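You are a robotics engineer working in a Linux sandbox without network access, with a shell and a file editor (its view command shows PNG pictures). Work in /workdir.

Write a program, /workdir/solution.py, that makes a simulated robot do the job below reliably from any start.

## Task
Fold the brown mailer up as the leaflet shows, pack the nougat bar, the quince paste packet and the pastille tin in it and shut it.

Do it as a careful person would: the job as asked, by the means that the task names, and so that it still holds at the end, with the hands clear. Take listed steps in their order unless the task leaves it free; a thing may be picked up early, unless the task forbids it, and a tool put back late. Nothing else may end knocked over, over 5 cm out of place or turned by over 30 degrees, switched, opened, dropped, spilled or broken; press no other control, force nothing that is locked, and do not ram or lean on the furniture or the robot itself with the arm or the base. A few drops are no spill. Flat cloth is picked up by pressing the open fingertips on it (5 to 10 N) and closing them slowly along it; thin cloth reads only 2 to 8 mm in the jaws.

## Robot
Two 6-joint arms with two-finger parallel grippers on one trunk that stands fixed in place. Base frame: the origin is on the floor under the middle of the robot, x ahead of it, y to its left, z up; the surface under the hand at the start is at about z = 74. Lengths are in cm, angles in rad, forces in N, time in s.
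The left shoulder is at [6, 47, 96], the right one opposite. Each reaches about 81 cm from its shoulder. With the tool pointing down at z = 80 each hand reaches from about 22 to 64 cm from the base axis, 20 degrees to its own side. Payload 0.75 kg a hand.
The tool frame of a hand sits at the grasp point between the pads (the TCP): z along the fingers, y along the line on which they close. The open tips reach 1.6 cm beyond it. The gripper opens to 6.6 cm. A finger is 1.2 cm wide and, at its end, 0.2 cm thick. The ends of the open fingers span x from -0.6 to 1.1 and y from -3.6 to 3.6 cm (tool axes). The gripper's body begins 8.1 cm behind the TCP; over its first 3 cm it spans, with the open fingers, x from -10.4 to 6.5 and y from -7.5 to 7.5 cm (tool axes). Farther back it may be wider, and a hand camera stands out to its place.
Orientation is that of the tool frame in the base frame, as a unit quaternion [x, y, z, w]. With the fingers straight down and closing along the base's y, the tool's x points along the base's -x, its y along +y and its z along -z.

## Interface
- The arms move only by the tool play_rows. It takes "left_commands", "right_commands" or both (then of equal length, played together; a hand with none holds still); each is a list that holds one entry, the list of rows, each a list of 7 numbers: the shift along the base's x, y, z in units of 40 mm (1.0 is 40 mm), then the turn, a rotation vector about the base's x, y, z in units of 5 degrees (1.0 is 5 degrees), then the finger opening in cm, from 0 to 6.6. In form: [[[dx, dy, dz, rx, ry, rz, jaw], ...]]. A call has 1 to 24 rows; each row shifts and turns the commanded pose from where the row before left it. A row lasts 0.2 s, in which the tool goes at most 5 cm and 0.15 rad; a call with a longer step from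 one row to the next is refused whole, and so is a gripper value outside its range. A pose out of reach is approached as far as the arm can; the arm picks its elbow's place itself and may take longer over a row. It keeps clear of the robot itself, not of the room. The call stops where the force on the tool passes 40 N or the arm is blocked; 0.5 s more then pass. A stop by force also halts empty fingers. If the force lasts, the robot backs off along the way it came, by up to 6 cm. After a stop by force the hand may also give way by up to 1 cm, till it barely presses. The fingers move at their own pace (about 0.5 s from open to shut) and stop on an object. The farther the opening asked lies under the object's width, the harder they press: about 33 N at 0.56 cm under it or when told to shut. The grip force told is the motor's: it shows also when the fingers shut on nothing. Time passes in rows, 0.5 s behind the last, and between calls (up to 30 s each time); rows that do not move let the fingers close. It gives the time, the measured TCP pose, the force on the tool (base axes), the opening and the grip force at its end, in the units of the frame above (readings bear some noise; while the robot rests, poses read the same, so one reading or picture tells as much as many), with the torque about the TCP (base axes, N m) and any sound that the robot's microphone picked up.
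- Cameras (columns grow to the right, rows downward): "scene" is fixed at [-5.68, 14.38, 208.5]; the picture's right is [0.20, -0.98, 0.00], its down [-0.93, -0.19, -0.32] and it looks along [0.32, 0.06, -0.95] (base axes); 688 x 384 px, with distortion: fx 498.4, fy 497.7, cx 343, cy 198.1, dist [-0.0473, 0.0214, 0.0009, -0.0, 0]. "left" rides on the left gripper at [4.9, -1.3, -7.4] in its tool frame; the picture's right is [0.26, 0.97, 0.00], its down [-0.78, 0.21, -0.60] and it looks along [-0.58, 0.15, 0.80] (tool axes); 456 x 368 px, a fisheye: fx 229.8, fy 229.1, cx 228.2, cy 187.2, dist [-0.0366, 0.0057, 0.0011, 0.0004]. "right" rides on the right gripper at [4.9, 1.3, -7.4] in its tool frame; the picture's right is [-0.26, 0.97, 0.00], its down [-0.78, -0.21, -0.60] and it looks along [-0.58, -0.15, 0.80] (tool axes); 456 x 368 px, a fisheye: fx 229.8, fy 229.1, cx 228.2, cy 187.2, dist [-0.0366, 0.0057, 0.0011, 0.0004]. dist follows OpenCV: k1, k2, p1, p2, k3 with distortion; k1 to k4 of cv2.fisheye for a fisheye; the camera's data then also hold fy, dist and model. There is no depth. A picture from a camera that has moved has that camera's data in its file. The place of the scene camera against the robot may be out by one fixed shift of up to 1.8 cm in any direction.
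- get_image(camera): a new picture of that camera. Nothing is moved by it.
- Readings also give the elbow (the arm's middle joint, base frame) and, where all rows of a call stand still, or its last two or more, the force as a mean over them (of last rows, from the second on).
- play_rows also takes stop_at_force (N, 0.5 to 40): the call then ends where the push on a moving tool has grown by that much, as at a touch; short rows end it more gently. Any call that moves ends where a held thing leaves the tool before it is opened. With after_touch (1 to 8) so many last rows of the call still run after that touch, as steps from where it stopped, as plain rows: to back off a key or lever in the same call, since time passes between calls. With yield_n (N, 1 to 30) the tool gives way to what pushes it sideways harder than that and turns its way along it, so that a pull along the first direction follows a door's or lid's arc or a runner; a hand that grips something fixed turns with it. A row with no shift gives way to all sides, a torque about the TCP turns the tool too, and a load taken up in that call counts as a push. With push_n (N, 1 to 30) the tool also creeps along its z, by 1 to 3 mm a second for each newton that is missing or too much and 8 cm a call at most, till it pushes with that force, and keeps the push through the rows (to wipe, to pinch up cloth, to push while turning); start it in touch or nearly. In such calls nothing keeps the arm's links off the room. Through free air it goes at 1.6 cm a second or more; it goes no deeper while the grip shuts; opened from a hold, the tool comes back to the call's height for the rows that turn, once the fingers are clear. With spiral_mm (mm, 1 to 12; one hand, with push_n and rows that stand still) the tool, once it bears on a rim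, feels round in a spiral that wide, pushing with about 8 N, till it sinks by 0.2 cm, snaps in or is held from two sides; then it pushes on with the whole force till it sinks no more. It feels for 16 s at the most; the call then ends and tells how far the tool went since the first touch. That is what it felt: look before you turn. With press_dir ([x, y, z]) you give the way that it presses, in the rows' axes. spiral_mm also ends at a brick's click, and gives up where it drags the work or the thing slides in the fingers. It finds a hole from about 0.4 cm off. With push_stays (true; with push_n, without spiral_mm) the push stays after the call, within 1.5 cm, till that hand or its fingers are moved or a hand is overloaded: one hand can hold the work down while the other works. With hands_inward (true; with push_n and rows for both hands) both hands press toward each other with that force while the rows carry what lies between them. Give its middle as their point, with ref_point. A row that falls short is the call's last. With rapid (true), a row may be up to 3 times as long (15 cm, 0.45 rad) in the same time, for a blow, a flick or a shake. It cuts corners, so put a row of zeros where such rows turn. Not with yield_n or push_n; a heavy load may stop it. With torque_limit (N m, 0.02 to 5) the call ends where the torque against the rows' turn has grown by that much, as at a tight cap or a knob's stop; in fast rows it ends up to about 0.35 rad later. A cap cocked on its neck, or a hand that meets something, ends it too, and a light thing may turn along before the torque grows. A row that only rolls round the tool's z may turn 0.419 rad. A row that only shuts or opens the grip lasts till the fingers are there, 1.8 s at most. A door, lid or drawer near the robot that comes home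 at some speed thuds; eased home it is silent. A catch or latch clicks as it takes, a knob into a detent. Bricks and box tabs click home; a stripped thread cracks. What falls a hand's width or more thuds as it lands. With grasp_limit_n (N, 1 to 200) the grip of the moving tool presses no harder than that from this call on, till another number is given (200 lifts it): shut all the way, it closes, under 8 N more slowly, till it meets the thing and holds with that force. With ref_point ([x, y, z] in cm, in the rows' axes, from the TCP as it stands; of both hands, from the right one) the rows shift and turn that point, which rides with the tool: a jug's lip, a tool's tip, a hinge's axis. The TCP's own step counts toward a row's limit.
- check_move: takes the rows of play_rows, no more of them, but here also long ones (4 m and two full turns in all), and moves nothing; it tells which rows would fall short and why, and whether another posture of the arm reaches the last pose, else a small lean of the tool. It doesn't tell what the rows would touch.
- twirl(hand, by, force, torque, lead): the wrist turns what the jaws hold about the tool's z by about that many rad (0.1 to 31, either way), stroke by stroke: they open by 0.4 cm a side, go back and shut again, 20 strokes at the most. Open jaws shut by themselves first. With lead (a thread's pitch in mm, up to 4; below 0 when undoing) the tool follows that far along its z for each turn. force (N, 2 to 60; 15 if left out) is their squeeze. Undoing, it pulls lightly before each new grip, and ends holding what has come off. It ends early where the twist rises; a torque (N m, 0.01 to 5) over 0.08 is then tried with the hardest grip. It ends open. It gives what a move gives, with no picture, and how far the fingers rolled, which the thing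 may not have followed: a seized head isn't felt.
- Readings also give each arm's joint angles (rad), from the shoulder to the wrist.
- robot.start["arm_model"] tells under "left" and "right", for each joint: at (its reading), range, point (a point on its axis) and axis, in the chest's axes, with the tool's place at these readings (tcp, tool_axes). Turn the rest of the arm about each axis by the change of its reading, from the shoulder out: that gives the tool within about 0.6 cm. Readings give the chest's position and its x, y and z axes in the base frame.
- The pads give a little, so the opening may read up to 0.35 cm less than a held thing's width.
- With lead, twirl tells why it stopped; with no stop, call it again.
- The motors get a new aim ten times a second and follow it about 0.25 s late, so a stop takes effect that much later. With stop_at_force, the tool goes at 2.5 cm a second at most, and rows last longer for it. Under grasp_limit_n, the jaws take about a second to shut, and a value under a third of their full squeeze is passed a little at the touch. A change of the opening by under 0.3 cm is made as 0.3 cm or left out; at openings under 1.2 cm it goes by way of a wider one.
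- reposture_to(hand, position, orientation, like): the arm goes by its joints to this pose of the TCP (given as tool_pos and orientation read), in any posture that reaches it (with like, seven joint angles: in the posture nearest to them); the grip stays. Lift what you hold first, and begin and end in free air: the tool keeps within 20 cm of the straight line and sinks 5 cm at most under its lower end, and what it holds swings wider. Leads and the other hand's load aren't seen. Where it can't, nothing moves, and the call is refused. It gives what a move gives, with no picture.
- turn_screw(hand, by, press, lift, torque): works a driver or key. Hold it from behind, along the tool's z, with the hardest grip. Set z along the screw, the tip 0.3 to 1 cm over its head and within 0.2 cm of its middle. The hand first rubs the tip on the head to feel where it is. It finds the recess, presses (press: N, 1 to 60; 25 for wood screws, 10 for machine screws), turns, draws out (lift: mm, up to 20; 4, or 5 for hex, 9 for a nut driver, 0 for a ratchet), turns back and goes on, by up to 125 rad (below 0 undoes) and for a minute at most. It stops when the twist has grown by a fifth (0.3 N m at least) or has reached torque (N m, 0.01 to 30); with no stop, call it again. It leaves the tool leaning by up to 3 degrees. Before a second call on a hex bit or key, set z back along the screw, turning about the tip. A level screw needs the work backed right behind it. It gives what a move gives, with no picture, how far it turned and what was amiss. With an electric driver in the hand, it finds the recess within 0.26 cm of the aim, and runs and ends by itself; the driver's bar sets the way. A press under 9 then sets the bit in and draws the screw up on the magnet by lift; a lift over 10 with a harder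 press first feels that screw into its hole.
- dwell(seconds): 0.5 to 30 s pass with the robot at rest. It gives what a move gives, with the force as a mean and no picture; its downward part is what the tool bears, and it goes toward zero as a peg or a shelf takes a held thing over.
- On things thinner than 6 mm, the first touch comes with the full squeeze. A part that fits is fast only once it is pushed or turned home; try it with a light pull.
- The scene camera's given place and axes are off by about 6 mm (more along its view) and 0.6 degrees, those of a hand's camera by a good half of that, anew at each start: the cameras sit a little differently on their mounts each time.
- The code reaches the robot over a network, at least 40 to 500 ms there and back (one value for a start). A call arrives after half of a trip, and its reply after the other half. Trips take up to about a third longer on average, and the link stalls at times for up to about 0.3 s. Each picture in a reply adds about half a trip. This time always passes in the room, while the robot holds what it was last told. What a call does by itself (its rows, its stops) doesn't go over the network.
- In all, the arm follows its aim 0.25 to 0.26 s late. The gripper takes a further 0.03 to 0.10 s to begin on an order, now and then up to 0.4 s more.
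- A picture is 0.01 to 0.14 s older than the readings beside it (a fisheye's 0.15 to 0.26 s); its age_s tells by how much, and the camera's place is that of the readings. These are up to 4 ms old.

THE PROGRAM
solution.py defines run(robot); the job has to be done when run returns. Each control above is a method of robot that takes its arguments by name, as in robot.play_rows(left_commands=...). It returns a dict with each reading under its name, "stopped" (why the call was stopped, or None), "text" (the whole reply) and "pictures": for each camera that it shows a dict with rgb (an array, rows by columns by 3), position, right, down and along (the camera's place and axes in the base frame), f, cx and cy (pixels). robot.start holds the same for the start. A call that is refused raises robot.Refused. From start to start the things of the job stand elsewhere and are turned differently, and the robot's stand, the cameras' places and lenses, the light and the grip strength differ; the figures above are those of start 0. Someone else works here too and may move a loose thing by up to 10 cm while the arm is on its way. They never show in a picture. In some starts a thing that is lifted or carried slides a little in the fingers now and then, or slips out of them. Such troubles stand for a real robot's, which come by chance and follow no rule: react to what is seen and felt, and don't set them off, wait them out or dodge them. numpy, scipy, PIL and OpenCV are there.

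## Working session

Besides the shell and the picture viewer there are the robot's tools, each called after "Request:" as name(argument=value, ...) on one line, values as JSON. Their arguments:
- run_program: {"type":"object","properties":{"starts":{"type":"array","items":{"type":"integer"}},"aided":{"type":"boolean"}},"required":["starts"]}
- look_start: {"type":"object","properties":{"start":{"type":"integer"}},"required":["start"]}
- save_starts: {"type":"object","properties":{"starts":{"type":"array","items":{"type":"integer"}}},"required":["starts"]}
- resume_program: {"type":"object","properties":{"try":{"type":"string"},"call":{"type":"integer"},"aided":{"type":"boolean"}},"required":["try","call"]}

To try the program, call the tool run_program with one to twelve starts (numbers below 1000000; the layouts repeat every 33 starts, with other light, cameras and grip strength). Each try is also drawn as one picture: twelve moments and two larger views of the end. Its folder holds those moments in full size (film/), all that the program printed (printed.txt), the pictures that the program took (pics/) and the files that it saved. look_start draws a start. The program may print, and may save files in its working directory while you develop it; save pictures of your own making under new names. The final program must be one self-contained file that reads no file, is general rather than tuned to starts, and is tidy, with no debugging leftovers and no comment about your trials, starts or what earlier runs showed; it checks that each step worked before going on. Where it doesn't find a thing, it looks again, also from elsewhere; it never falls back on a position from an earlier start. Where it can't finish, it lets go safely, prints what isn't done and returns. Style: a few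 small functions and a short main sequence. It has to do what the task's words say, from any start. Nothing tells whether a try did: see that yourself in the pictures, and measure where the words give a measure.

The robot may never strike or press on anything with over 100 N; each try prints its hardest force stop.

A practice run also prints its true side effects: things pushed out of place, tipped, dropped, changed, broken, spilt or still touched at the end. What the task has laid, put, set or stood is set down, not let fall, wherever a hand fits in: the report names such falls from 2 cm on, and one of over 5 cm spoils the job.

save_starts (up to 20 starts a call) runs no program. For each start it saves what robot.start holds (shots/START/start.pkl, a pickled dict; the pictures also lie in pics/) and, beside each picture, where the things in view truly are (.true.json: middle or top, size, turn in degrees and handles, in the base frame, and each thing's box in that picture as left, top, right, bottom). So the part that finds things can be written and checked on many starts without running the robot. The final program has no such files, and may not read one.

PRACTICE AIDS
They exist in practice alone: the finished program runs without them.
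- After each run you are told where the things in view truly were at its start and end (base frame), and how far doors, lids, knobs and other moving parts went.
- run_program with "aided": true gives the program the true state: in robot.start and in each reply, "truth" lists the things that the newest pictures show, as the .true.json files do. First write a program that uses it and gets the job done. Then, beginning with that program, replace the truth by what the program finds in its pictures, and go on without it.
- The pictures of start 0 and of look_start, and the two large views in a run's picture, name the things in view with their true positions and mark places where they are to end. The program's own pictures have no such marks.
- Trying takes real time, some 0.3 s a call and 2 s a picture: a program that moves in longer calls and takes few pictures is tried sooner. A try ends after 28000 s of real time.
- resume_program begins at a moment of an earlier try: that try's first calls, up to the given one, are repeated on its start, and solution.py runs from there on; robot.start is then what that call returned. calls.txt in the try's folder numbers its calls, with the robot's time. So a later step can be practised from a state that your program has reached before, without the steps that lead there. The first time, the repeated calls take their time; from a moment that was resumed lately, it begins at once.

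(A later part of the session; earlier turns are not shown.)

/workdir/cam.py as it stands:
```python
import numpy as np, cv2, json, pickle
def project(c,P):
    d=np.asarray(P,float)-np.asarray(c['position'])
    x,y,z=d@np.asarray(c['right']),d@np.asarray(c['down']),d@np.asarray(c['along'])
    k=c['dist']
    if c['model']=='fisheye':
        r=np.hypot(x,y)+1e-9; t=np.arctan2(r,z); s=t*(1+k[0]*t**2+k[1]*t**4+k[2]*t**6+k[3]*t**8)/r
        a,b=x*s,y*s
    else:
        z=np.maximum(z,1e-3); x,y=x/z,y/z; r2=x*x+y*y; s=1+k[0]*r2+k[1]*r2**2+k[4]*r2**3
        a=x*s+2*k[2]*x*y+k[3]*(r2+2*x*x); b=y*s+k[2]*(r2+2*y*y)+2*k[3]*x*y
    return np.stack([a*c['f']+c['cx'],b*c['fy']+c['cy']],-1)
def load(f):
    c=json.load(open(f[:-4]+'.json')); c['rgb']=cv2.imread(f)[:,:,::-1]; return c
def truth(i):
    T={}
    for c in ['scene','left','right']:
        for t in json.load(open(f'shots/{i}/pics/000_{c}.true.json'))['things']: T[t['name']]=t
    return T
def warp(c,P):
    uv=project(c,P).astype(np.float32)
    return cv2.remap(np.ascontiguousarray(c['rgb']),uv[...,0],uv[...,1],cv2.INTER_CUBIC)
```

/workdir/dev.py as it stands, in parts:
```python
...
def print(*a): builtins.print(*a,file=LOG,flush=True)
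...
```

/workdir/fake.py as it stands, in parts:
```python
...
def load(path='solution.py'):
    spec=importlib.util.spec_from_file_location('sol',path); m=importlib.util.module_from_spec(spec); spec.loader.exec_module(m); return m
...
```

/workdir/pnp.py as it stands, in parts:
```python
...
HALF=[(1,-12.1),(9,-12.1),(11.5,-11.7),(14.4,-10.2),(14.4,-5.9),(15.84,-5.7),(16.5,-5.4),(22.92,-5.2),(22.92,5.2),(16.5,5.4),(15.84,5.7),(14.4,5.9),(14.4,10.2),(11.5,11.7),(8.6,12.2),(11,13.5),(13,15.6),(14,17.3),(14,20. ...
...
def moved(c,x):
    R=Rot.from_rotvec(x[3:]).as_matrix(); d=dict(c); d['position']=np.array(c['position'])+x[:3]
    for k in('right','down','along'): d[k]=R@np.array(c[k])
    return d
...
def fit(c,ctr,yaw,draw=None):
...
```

View /workdir/tmp/b.png

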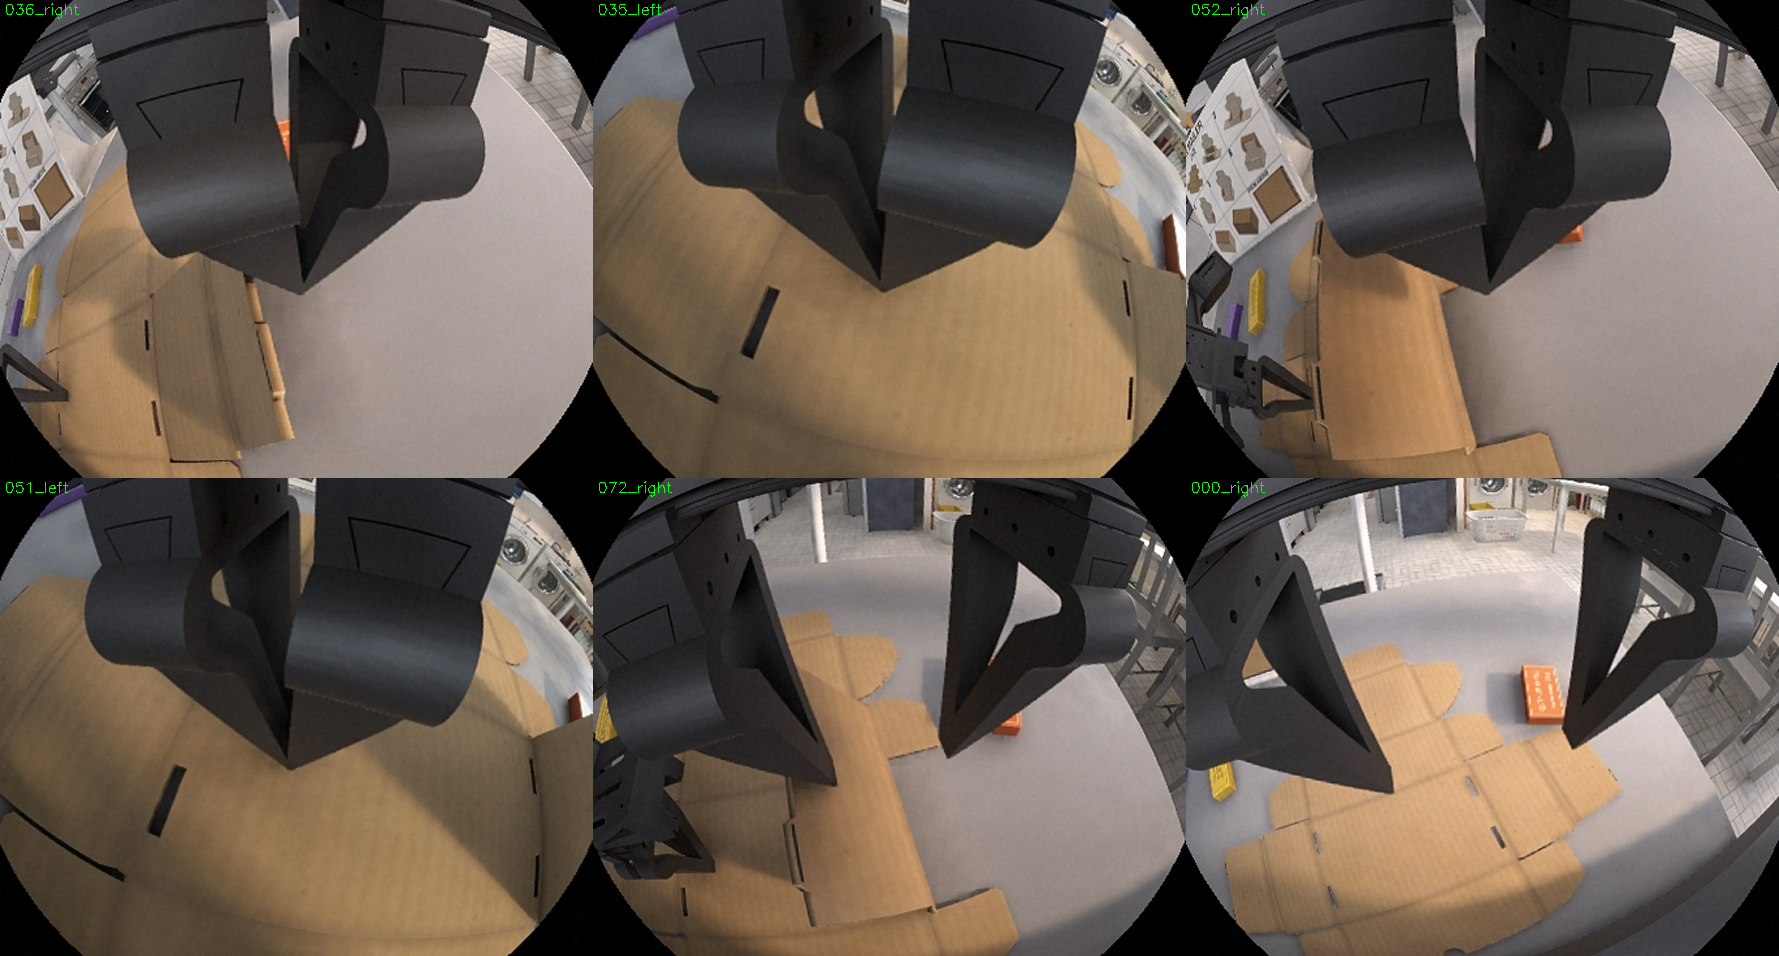

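```bash
cd /workdir && cat > comp.py <<'E'
from pnp import *
import collections
S=collections.defaultdict(set)
for i in range(33):
    for n,t in truth(i).items():
        if 'size' in t: S[n].add(tuple(t['size']))
print(dict(S))
D=pickle.load(open('runs/006_start0/data.pkl','rb'))
U,V=np.meshgrid(np.arange(-2,25,.025),np.arange(31,-14,-.025)); ims=[]
B=Rot.from_euler('z',-79.3,degrees=True).as_matrix()
for d in D:
    if d['tag']!='pic': continue
    h,c=d['pic']; f=fit(c,d['box']['centre'],-79.3)
    if f is None or f[1]<170: continue
    cc=moved(c,f[0]); sg=1 if h=='right' else -1
    P=np.dstack([U*sg,V,0*U+.27])@B.T+[*d['box']['centre'][:2],74]
    im=warp(cc,P).astype(np.float32); dist=np.linalg.norm(P-cc['position'],axis=-1)
    w=(im.mean(-1)>85)/dist**6; ims.append((im,w))
A=sum(i*w[...,None] for i,w in ims)/(sum(w for i,w in ims)[...,None]+1e-20)
A=np.ascontiguousarray(A.astype(np.uint8)[:,:,::-1])
px=lambda u,v:(int(round((u+2)/.025)),int(round((31-v)/.025)))
for u in range(0,25):
    for v in range(-13,31): cv2.circle(A,px(u,v),1,(255,0,0) if u%5 and v%5 else (0,0,255),-1)
for p in HALF: cv2.circle(A,px(*p),3,(0,255,0),1)
cv2.imwrite('tmp/a.png',np.rot90(A,-1))
E
python comp.py
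```

```text
{'brown mailer': {(18.6, 11.3, 0.3)}, 'nougat bar': {(11.0, 3.6, 1.6)}, 'brown mailer inside': {(14.2, 8.6)}, 'quince paste packet': {(8.5, 4.5, 1.6)}, 'pastille tin': {(7.2, 4.8, 1.6)}}
```

View /workdir/tmp/a.png

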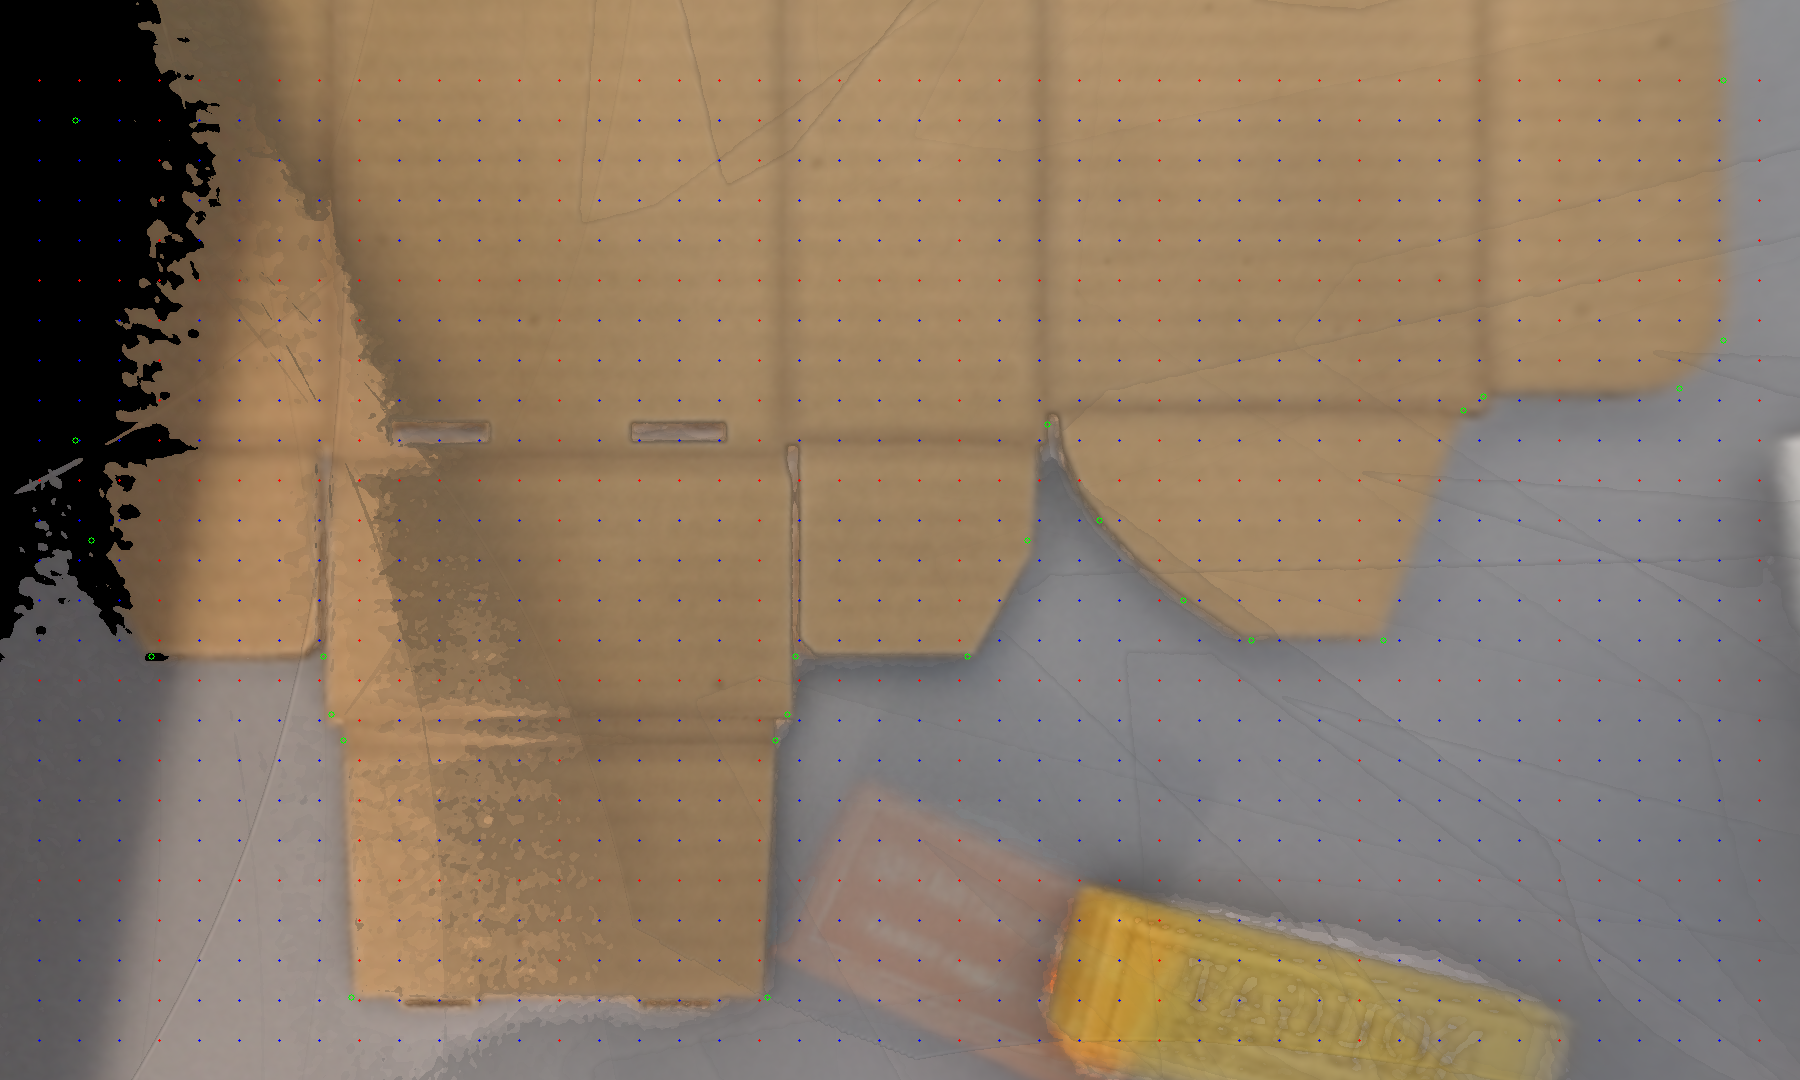

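```bash
cd /workdir && cat > fing.py <<'E'
from cam import *
from scipy.spatial.transform import Rotation as Rot
np.set_printoptions(suppress=True,precision=3,linewidth=200)
def intool(i,h):
    s=pickle.load(open(f'shots/{i}/start.pkl','rb')); c=dict(s['pictures'][h]); R=Rot.from_quat(s[h+'_orientation']).as_matrix()
    c['position']=R.T@(np.array(c['position'])-s[h+'_tool_pos'])
    for k in('right','down','along'): c[k]=R.T@np.array(c[k])
    return c,s[h+'_opening']
if __name__=='__main__':
    for i in range(6):
        c,o=intool(i,'right'); print(c['position'],c['along'],c['right'],c['f'],c['cx'],c['cy'],c['dist'],o)
    out=[]
    for i in (0,5,9):
      row=[]
      for h in ('left','right'):
        c,o=intool(i,h); im=np.ascontiguousarray(c['rgb'][:,:,::-1]); im=(255*(im/255.)**0.55).astype(np.uint8)
        for sg in (-1,1):
            ctr=project(c,[0.5,sg*3.6,0.6]).round().astype(int); r=45; k=5
            crop=cv2.resize(im[ctr[1]-r:ctr[1]+r,ctr[0]-r:ctr[0]+r],None,fx=k,fy=k,interpolation=cv2.INTER_CUBIC)
            for x in(-0.35,0.85):
                for y,z in((3.3,1.6),(3.5,1.6),(3.3,0),(4.0,0)):
                    p=(project(c,[x+(z==0)*.22*np.sign(x),sg*y,z])-ctr+r+.5)*k; cv2.circle(crop,tuple(p.round().astype(int).tolist()),2,(0,255,0) if x>0 else (0,0,255),-1)
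            row.append(crop)
      out.append(np.hstack(row))
    cv2.imwrite('tmp/a.png',np.vstack(out))
E
python fing.py
```

```text
[ 4.817  1.287 -7.339] [-0.576 -0.152  0.803] [-0.256  0.967 -0.   ] 229.8 228.2 187.2 [-0.037  0.006  0.001  0.   ] 6.61
[ 4.816  1.291 -7.292] [-0.578 -0.154  0.802] [-0.255  0.967  0.002] 229.8 228.2 187.2 [-0.037  0.006  0.001  0.   ] 6.59
[ 4.896  1.297 -7.34 ] [-0.577 -0.153  0.802] [-0.255  0.967  0.001] 229.8 228.2 187.2 [-0.037  0.006  0.001  0.   ] 6.6
[ 4.811  1.277 -7.33 ] [-0.577 -0.153  0.803] [-0.255  0.967  0.   ] 229.8 228.2 187.2 [-0.037  0.006  0.001  0.   ] 6.59
[ 4.806  1.306 -7.31 ] [-0.578 -0.154  0.802] [-0.257  0.967  0.001] 229.8 228.2 187.2 [-0.037  0.006  0.001  0.   ] 6.59
[ 4.813  1.301 -7.298] [-0.578 -0.151  0.802] [-0.255  0.967 -0.001] 229.8 228.2 187.2 [-0.037  0.006  0.001  0.   ] 6.61
```

View /workdir/tmp/a.png

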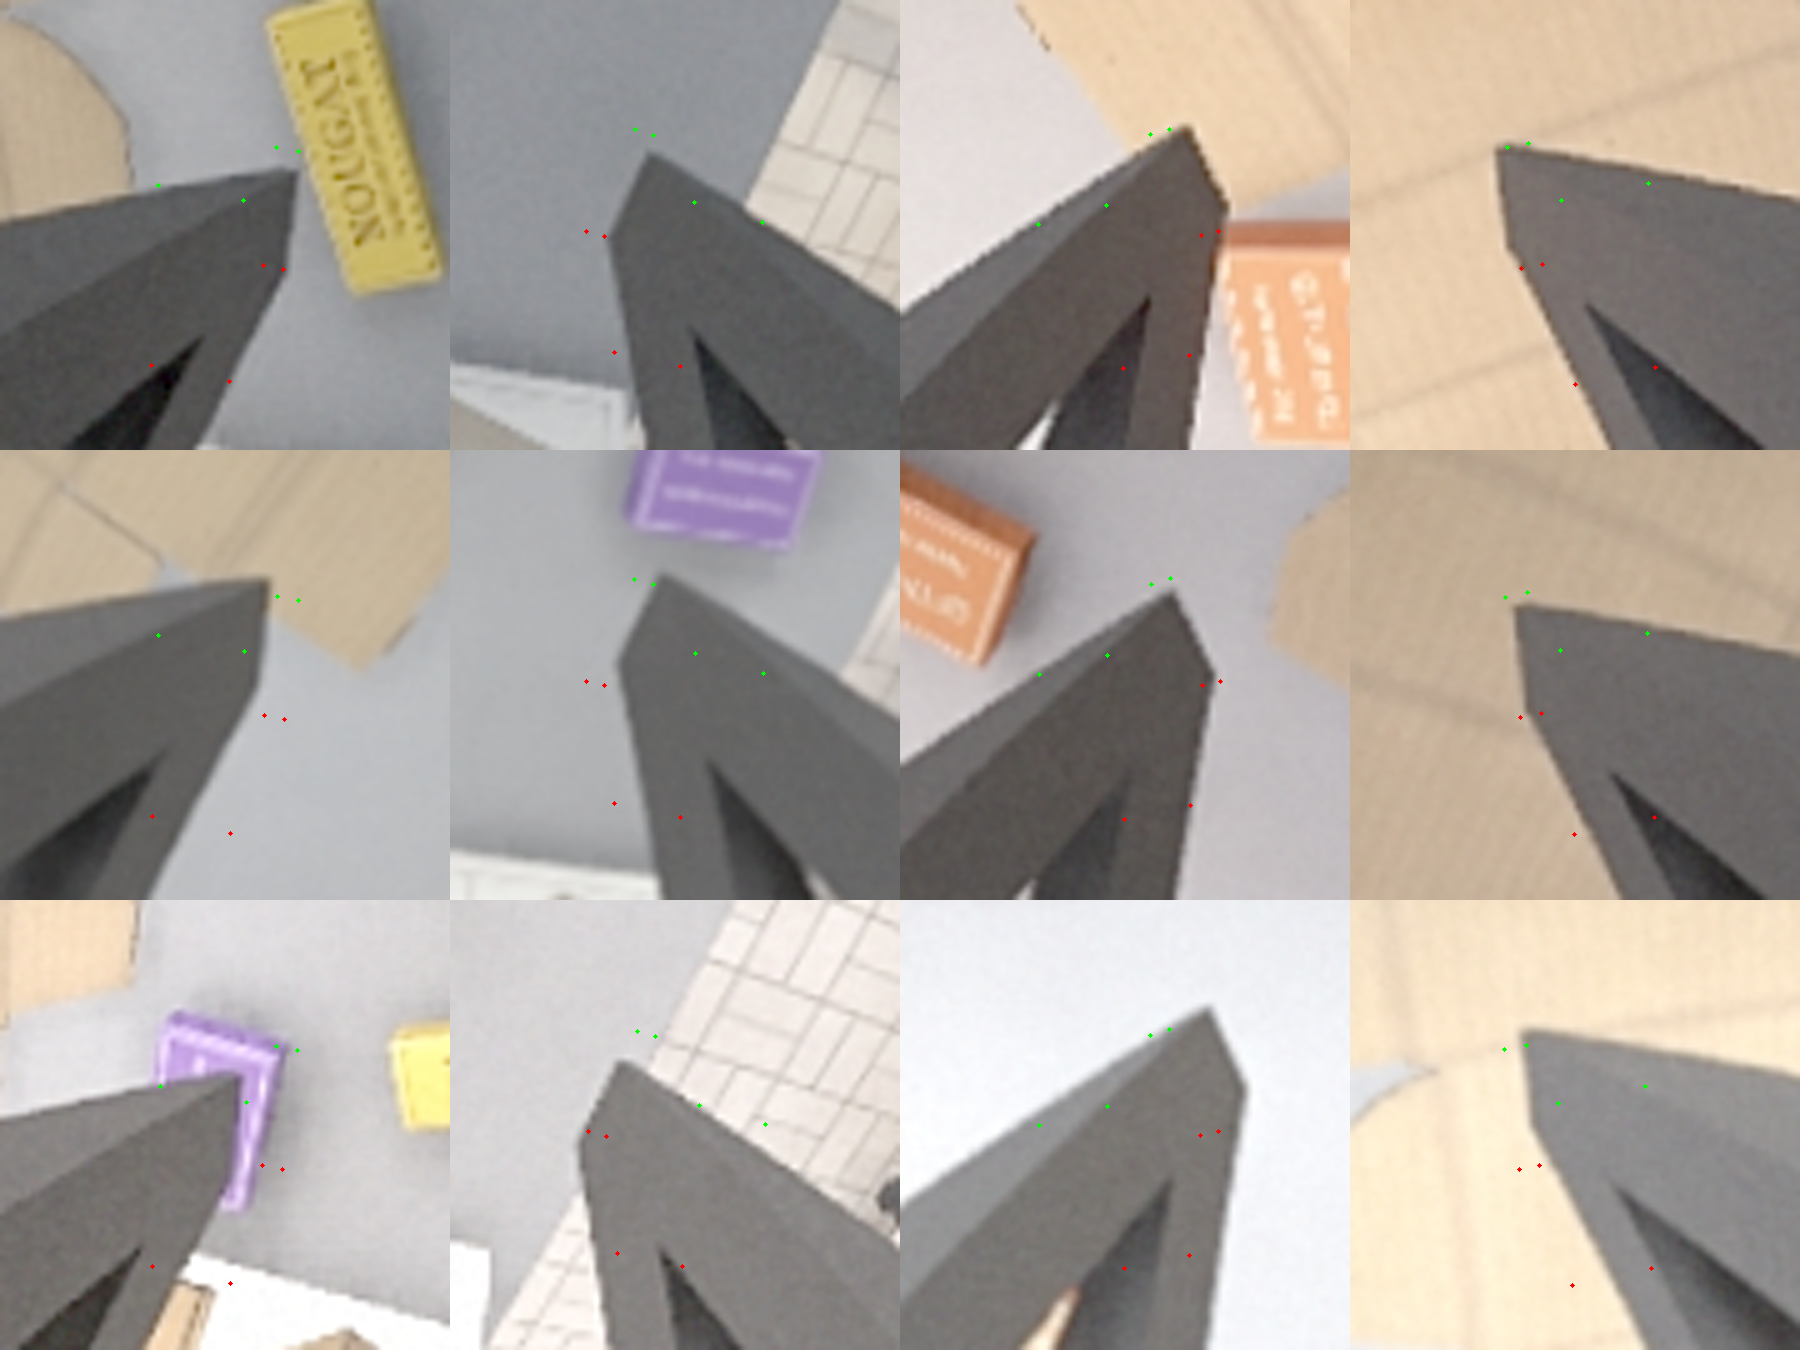

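```bash
cd /workdir && cat > fing2.py <<'E'
from fing import *
from scipy.ndimage import map_coordinates
from scipy.optimize import least_squares
def pts(m,o):
    x0,x1,z,y,a,b,c=m; P=[];T=[]
    for sg in(-1,1):
        A=np.array([x0,sg*(o/2+y),z]); B=np.array([x1,sg*(o/2+y),z])
        for p,d,ts in ((A,B-A,np.linspace(.2,.8,6)),(B,np.array([a,sg*b,-1]),np.linspace(.3,2.5,8)),(A,np.array([-c,0,-1]),np.linspace(.3,3,8))):
            for t in ts: P.append(p+d*t); T.append(d)
    return np.array(P),np.array(T)
V=[intool(i,h) for i in range(33) for h in('left','right')]
m=np.array([-0.3,0.75,1.6,0,0.14,0.35,0.14]); sh=np.zeros((len(V),3))
L=[np.log(cv2.GaussianBlur(c['rgb'].astype(np.float32).mean(-1),(0,0),.7)+20) for c,o in V]
for rad in (16,10,5,3,2,2):
    obs=[]
    for k,(c,o) in enumerate(V):
        P,T=pts(m,o); uv=project(c,P-sh[k]); t=project(c,P-sh[k]+T*.02)-uv; n=np.c_[t[:,1],-t[:,0]]; n/=np.linalg.norm(n,axis=1)[:,None]
        mid=project(c,np.c_[0*P[:,0]+.3,np.sign(P[:,1])*(o/2+.1),0*P[:,0]+.5]-sh[k]); n*=np.sign(((uv-mid)*n).sum(1))[:,None]
        s=np.arange(-rad-1.5,rad+1.6,.25); G=uv[:,None]+n[:,None]*s[:,None]; pr=np.exp(map_coordinates(L[k],[G[...,1],G[...,0]],order=1))
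        g=pr[:,10:-2]-pr[:,2:-10]; j=g.argmax(1); obs.append((uv+n*s[6:-6][j][:,None],n,g.max(1)>12))
        f=lambda x:np.r_[(((project(c,P-x)-obs[-1][0])*n).sum(1))*obs[-1][2],x]
        sh[k]=least_squares(f,sh[k],loss='cauchy',f_scale=max(.5,rad/5)).x
    def F(x):
        return np.concatenate([((project(c,pts(x[:7],o)[0]-x[7+3*k:10+3*k])-obs[k][0])*obs[k][1]).sum(1)*obs[k][2] for k,(c,o) in enumerate(V)]+[x[7:]*1.0])
    if rad<16:
        import scipy.sparse as sp
        S=np.zeros((44*66+198,205)); S[:44*66,:7]=1
        for k in range(66): S[44*k:44*k+44,7+3*k:10+3*k]=1
        S[44*66:,7:]=np.eye(198)
        r=least_squares(F,np.r_[m,sh.ravel()],loss='soft_l1',f_scale=.5,jac_sparsity=sp.csr_matrix(S),max_nfev=30); m=r.x[:7]; sh=r.x[7:].reshape(-1,3)
        print(rad,m,sh.mean(0),sh.std(0),np.median(abs(r.fun)),np.percentile(abs(r.fun),95))
print(sh[::2].mean(0),sh[1::2].mean(0),np.abs(sh).max(0))
E
python fing2.py
```

```text
10 [-0.551  0.545  2.205  0.257  0.185  0.483  0.189] [-0.03   0.014 -0.007] [0.326 0.235 0.427] 0.31148548718587954 1.3339777838161555
5 [-0.201  0.847  1.628  0.041  0.179  0.508  0.187] [0.    0.012 0.002] [0.306 0.22  0.406] 0.30332845675232034 1.2896247837783925
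3 [-0.049  0.969  1.347 -0.06   0.184  0.491  0.186] [ 0.001  0.011 -0.003] [0.297 0.224 0.394] 0.3180021538213196 1.357930460988303
2 [ 0.053  1.048  1.17  -0.125  0.185  0.488  0.188] [ 0.001  0.011 -0.003] [0.291 0.23  0.387] 0.29006808958556757 1.446930056680687
2 [ 0.117  1.099  1.056 -0.169  0.186  0.486  0.188] [0.    0.011 0.   ] [0.287 0.235 0.382] 0.28660977787072417 1.486928459652349
[-0.073  0.127  0.126] [ 0.073 -0.105 -0.125] [0.886 0.53  0.831]
```

```bash
cd /workdir && sed -i 's/x0,x1,z,y,a,b,c=m; P/x0,x1,z,y,a,b,c=m; y=0; P/; s/m=np.array(\[-0.3,0.75,1.6,0,0.14,0.35,0.14\])/m=np.array([-0.2,0.85,1.6,0,0.18,0.5,0.18])/' fing2.py && cat >> fing2.py <<'E'
print(sh[:12])
out=[]
for k in (1,10):
    c,o=V[k]; im=cv2.resize((255*(c['rgb'][:,:,::-1]/255.)**0.55).astype(np.uint8),None,fx=2,fy=2,interpolation=cv2.INTER_CUBIC)
    x0,x1,z,y,a,b,cc=m
    for sg in(-1,1):
      for p,d in (((x1,sg*o/2,z),(a,sg*b,-1)),((x1,sg*o/2,z),(a,0,-1)),((x0,sg*o/2,z),(-cc,0,-1))):
        for t in range(0,9): cv2.circle(im,tuple(((project(c,np.array(p)+np.array(d)*t-sh[k])+.5)*2).round().astype(int).tolist()),2,(0,255,0) if t%5 else (0,0,255),-1)
    out.append(im)
cv2.imwrite('tmp/a.png',np.hstack(out))
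E
python fing2.py
```

```text
10 [-0.137  0.899  1.515  0.     0.185  0.488  0.188] [0.001 0.012 0.003] [0.302 0.221 0.4  ] 0.3209785153058192 1.4271846958125167
5 [-0.136  0.899  1.513  0.     0.184  0.491  0.188] [0.002 0.011 0.001] [0.302 0.221 0.399] 0.29444530339229846 1.4505750785718756
3 [-0.136  0.899  1.515  0.     0.185  0.488  0.187] [0.002 0.011 0.004] [0.302 0.221 0.4  ] 0.27573549153574395 1.4183454114243812
2 [-0.136  0.899  1.52   0.     0.184  0.493  0.187] [0.002 0.011 0.008] [0.302 0.221 0.4  ] 0.2752235372180785 1.440889940557131
2 [-0.136  0.898  1.524  0.     0.185  0.489  0.187] [0.002 0.011 0.012] [0.302 0.221 0.4  ] 0.2759760735111293 1.4084298446385621
[-0.074  0.064  0.139] [ 0.078 -0.041 -0.114] [0.935 0.619 0.879]
[[ 0.061 -0.082  0.189]
 [ 0.226 -0.025 -0.548]
 [ 0.459 -0.619 -0.504]
 [ 0.315 -0.178 -0.311]
 [ 0.142  0.025 -0.023]
 [-0.231 -0.302  0.403]
 [ 0.078 -0.075  0.408]
 [-0.341 -0.039  0.301]
 [ 0.522  0.239  0.064]
 [ 0.6    0.028 -0.184]
 [-0.384  0.121  0.512]
 [ 0.077 -0.068  0.008]]
```

View /workdir/tmp/a.png

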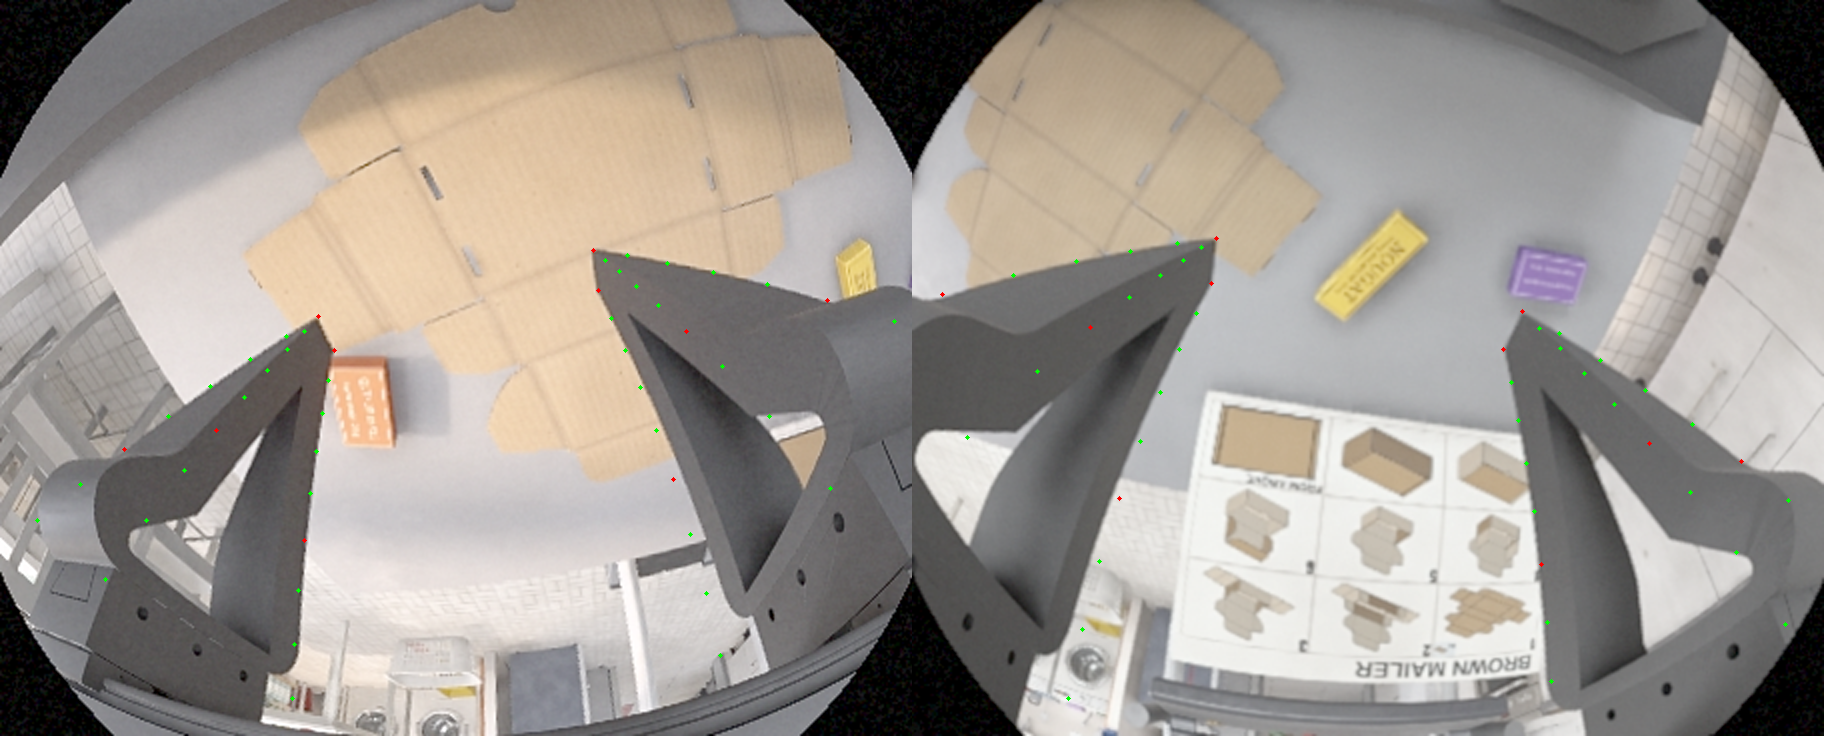

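```bash
cd /workdir && sed -i 's/x0,x1,z,y,a,b,c=m; y=0; P/x0,x1,z,e,a,b,c=m; y=0; P/; s/(A,np.array(\[-c,0,-1\]),np.linspace(.3,3,8))/(A,np.array([-c,sg*e,-1]),np.linspace(.3,3,8))/; s/((x1,sg\*o\/2,z),(a,0,-1)),((x0,sg\*o\/2,z),(-cc,0,-1))/((x1,sg*o\/2,z),(a,sg*y,-1)),((x0,sg*o\/2,z),(-cc,sg*y,-1))/; s/^print(sh\[:12\])//' fing2.py && python fing2.py
```

```text
10 [-0.164  0.881  1.56   0.081  0.16   0.569  0.327] [-0.009  0.012  0.022] [0.308 0.22  0.408] 0.19300666549985837 0.6850574295544224
5 [-0.152  0.891  1.539  0.095  0.161  0.564  0.353] [0.001 0.012 0.   ] [0.307 0.22  0.407] 0.2116274529819484 0.6955022950398434
3 [-0.153  0.891  1.54   0.095  0.161  0.566  0.351] [0.001 0.012 0.002] [0.307 0.22  0.408] 0.22684012740939472 0.6992242068188773
2 [-0.152  0.892  1.541  0.095  0.16   0.566  0.352] [0.001 0.012 0.003] [0.308 0.221 0.408] 0.23832247262799558 0.7364246577606464
2 [-0.153  0.892  1.543  0.095  0.161  0.563  0.35 ] [0.002 0.012 0.005] [0.307 0.221 0.408] 0.23960069793454042 0.7351113497984078
[-0.076  0.038  0.134] [ 0.08  -0.014 -0.125] [0.952 0.658 0.89 ]
```

View /workdir/tmp/a.png

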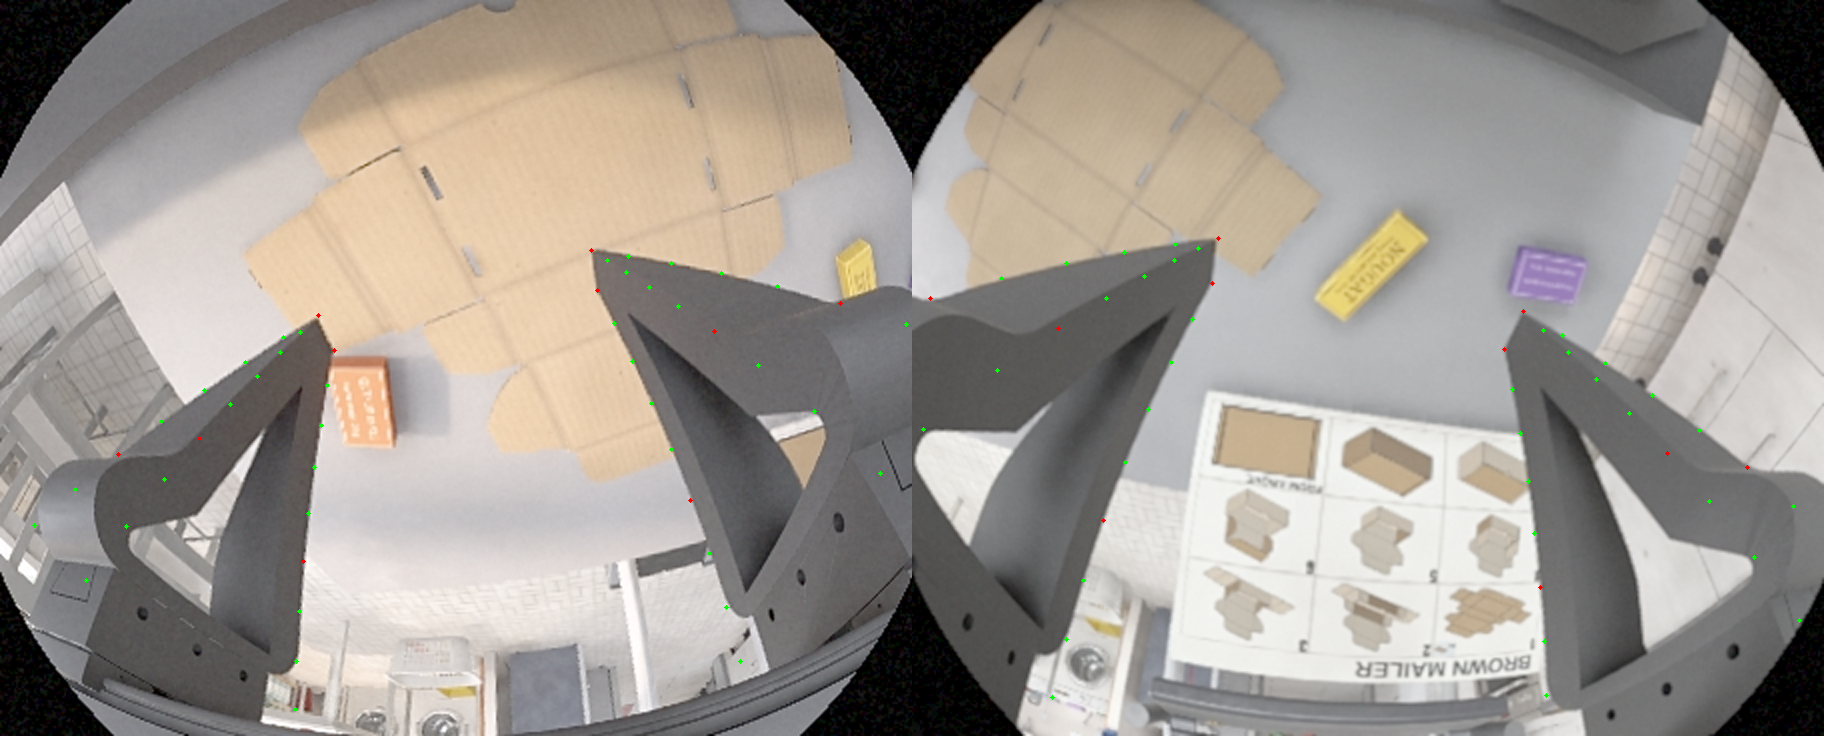

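```bash
cd /workdir && cat > fing3.py <<'E'
from fing import *
m=[-0.153,0.892,1.543,0.095,0.161,0.563,0.35]; out=[]
for h,f,sh in (('right','036_right',[0.226,-0.025,-0.548]),('left','035_left',[0.061,-0.082,0.189])):
    c,o=intool(0,h); o=0.0; rgb=cv2.imread(f'runs/012_start0/pics/{f}.png')
    im=cv2.resize((255*(rgb/255.)**0.55).astype(np.uint8),None,fx=2,fy=2,interpolation=cv2.INTER_CUBIC)
    x0,x1,z,y,a,b,cc=m
    for sg in(-1,1):
      for p,d in (((x1,sg*o/2,z),(a,sg*b,-1)),((x1,sg*o/2,z),(a,sg*y,-1)),((x0,sg*o/2,z),(-cc,sg*y,-1))):
        for t in range(0,9): cv2.circle(im,tuple(((project(c,np.array(p)+np.array(d)*t-sh)+.5)*2).round().astype(int).tolist()),2,(0,255,0) if t%5 else (0,0,255),-1)
    out.append(im)
cv2.imwrite('tmp/a.png',np.hstack(out))
E
python fing3.py
```

```text
(no output)
```

View /workdir/tmp/a.png

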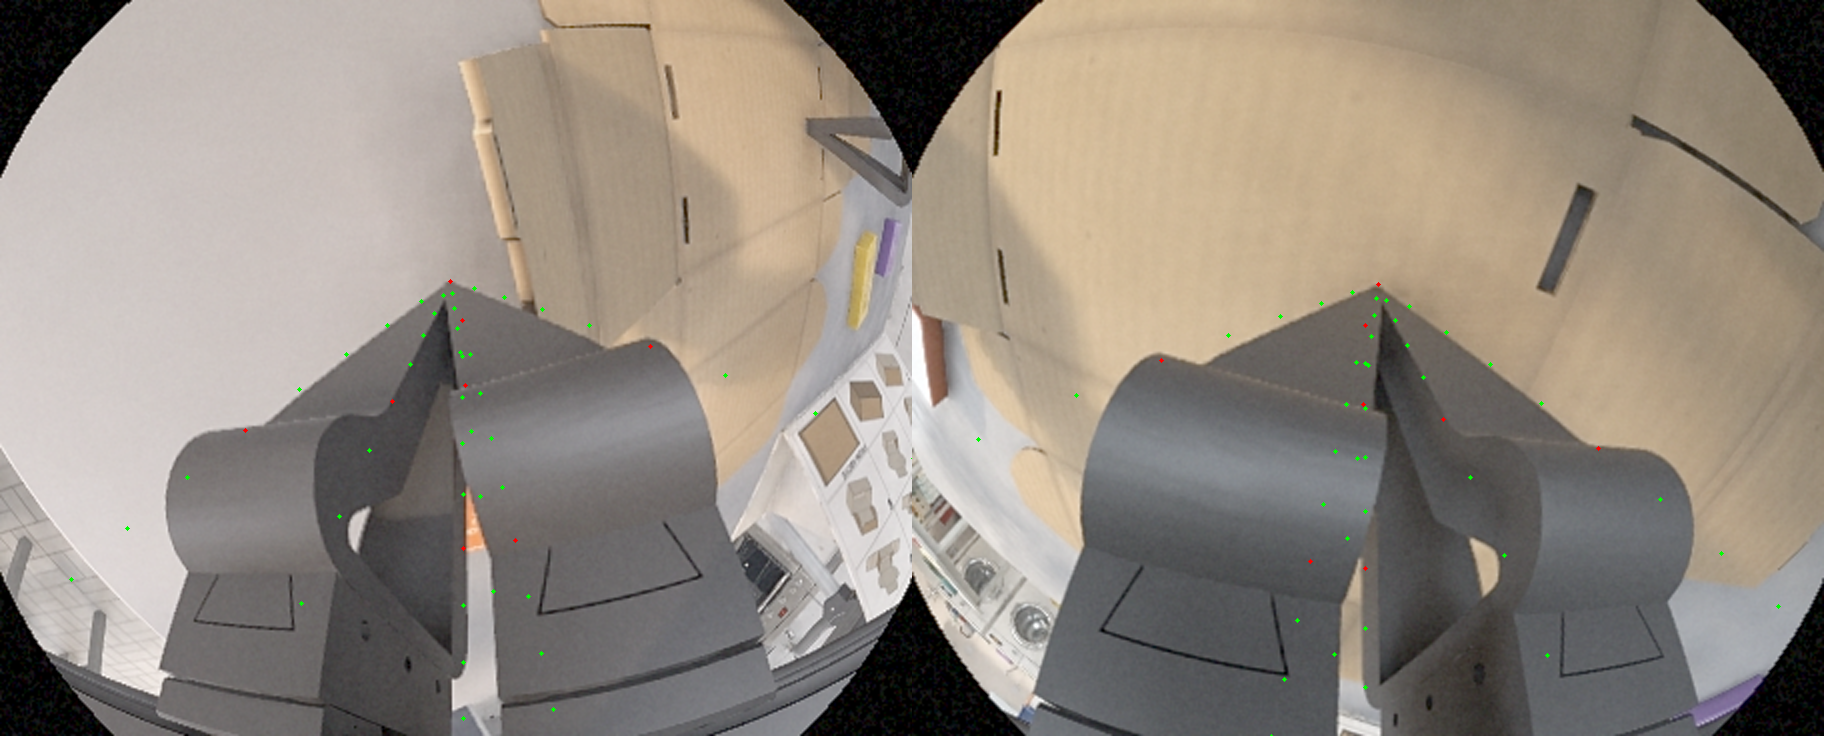

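```bash
cd /workdir && cat > fing2.py <<'E'
from fing import *
from scipy.ndimage import map_coordinates
from scipy.optimize import least_squares
def pts(m,o):
    x0,x1,z,e,a,b,c,y=m; P=[];T=[]
    for sg in(-1,1):
        A=np.array([x0,sg*(o/2+y),z]); B=np.array([x1,sg*(o/2+y),z])
        for p,d,ts in ((A,B-A,np.linspace(.2,.8,6)),(B,np.array([a,sg*b,-1]),np.linspace(.3,3,8)),(A,np.array([-c,sg*e,-1]),np.linspace(.3,3,8)))[(o<1):3-(o<1)]:
            for t in ts: P.append(p+d*t); T.append(d)
    return np.array(P),np.array(T)
V=[(*intool(i,h),2*i+(h=='right')) for i in range(33) for h in('left','right')]
for h,f in (('right','036_right'),('right','052_right'),('left','035_left'),('left','051_left'))*3:
    c,o=intool(0,h); c['rgb']=cv2.imread(f'runs/012_start0/pics/{f}.png'); V.append((c,0.0,int(h=='right')))
m=np.array([-0.153,0.892,1.543,0.05,0.2,0.45,0.25,0]); sh=np.zeros((66,3))
L=[cv2.GaussianBlur(c['rgb'].astype(np.float32).mean(-1),(0,0),.7) for c,o,_ in V]
import scipy.sparse as sp
for rad in (16,10,7,5,3,2,2):
    obs=[]
    for k,(c,o,i) in enumerate(V):
        P,T=pts(m,o); uv=project(c,P-sh[i]); t=project(c,P-sh[i]+T*.02)-uv; n=np.c_[t[:,1],-t[:,0]]; n/=np.linalg.norm(n,axis=1)[:,None]
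        mid=project(c,np.c_[0*P[:,0]+.3,np.sign(P[:,1])*(o/2+.1),0*P[:,0]+.5]-sh[i]); n*=np.sign(((uv-mid)*n).sum(1))[:,None]
        s=np.arange(-rad-1.5,rad+1.6,.25); G=uv[:,None]+n[:,None]*s[:,None]; pr=map_coordinates(L[k],[G[...,1],G[...,0]],order=1)
        g=pr[:,10:-2]-pr[:,2:-10]; j=g.argmax(1); obs.append((uv+n*s[6:-6][j][:,None],n,g.max(1)>12))
        f=lambda x:np.r_[(((project(c,P-x)-obs[-1][0])*n).sum(1))*obs[-1][2],x]
        if o>1 and rad>7: sh[i]=least_squares(f,sh[i],loss='cauchy',f_scale=max(.5,rad/5)).x
    def F(x):
        return np.concatenate([((project(c,pts(x[:8],o)[0]-x[8+3*i:11+3*i])-obs[k][0])*obs[k][1]).sum(1)*obs[k][2] for k,(c,o,i) in enumerate(V)]+[x[8:]*1.0])
    if rad<16:
        S=[]
        for k,(c,o,i) in enumerate(V): s_=np.zeros((len(obs[k][2]),206)); s_[:,:8]=1; s_[:,8+3*i:11+3*i]=1; S.append(s_)
        S=np.vstack(S+[np.eye(206)[8:]])
        r=least_squares(F,np.r_[m,sh.ravel()],loss='soft_l1',f_scale=.5,jac_sparsity=sp.csr_matrix(S),max_nfev=60); m=r.x[:8]; sh=r.x[8:].reshape(-1,3)
        print(rad,m,sh.mean(0),sh.std(0),np.median(abs(r.fun)),np.percentile(abs(r.fun),95),np.median(abs(r.fun[66*44:-198])))
print(sh[::2].mean(0),sh[1::2].mean(0),np.abs(sh).max(0),sh[:2])
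out=[]
for k in (1,66):
    c,o,i=V[k]; im=cv2.resize((255*(c['rgb']/255.)**0.55).astype(np.uint8),None,fx=2,fy=2,interpolation=cv2.INTER_CUBIC)
    x0,x1,z,e,a,b,cc,y=m
    for sg in(-1,1):
      for p,d in (((x1,sg*(o/2+y),z),(a,sg*b,-1)),((x1,sg*(o/2+y),z),(a,sg*e,-1)),((x0,sg*(o/2+y),z),(-cc,sg*e,-1))):
        for t in range(0,9): cv2.circle(im,tuple(((project(c,np.array(p)+np.array(d)*t-sh[i])+.5)*2).round().astype(int).tolist()),2,(0,255,0) if t%5 else (0,0,255),-1)
    out.append(im)
cv2.imwrite('tmp/a.png',np.hstack(out))
E
python fing2.py
```

```text
10 [-0.04   0.983  1.356  0.089  0.18   0.499  0.337 -0.068] [0.009 0.011 0.005] [0.3   0.221 0.401] 0.21358162671408587 0.7329079848160794 0.1344532484198005
7 [-0.038  0.987  1.349  0.093  0.18   0.496  0.346 -0.07 ] [0.008 0.012 0.005] [0.3   0.221 0.399] 0.23434237746559688 0.7310825042204877 0.24530780039921207
5 [-0.04   0.983  1.356  0.093  0.18   0.498  0.348 -0.068] [0.008 0.012 0.005] [0.3   0.221 0.401] 0.2388410939195037 0.7423655887123892 0.2572191719645215
3 [-0.041  0.983  1.357  0.093  0.181  0.493  0.347 -0.067] [0.008 0.012 0.005] [0.3   0.221 0.399] 0.24431745540661726 0.737898544988908 0.24408695243685793
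2 [-0.039  0.985  1.352  0.092  0.18   0.495  0.346 -0.069] [0.008 0.011 0.005] [0.3   0.221 0.4  ] 0.24290209555636783 0.7522935300438277 0.21905831574537443
2 [-0.039  0.985  1.352  0.093  0.18   0.496  0.348 -0.069] [0.008 0.012 0.005] [0.3   0.221 0.399] 0.243204543186228 0.7489366966151706 0.22189039040920597
[-0.068  0.066  0.134] [ 0.084 -0.043 -0.125] [0.934 0.615 0.88 ] [[ 0.065 -0.07   0.192]
 [ 0.234 -0.034 -0.548]]
```

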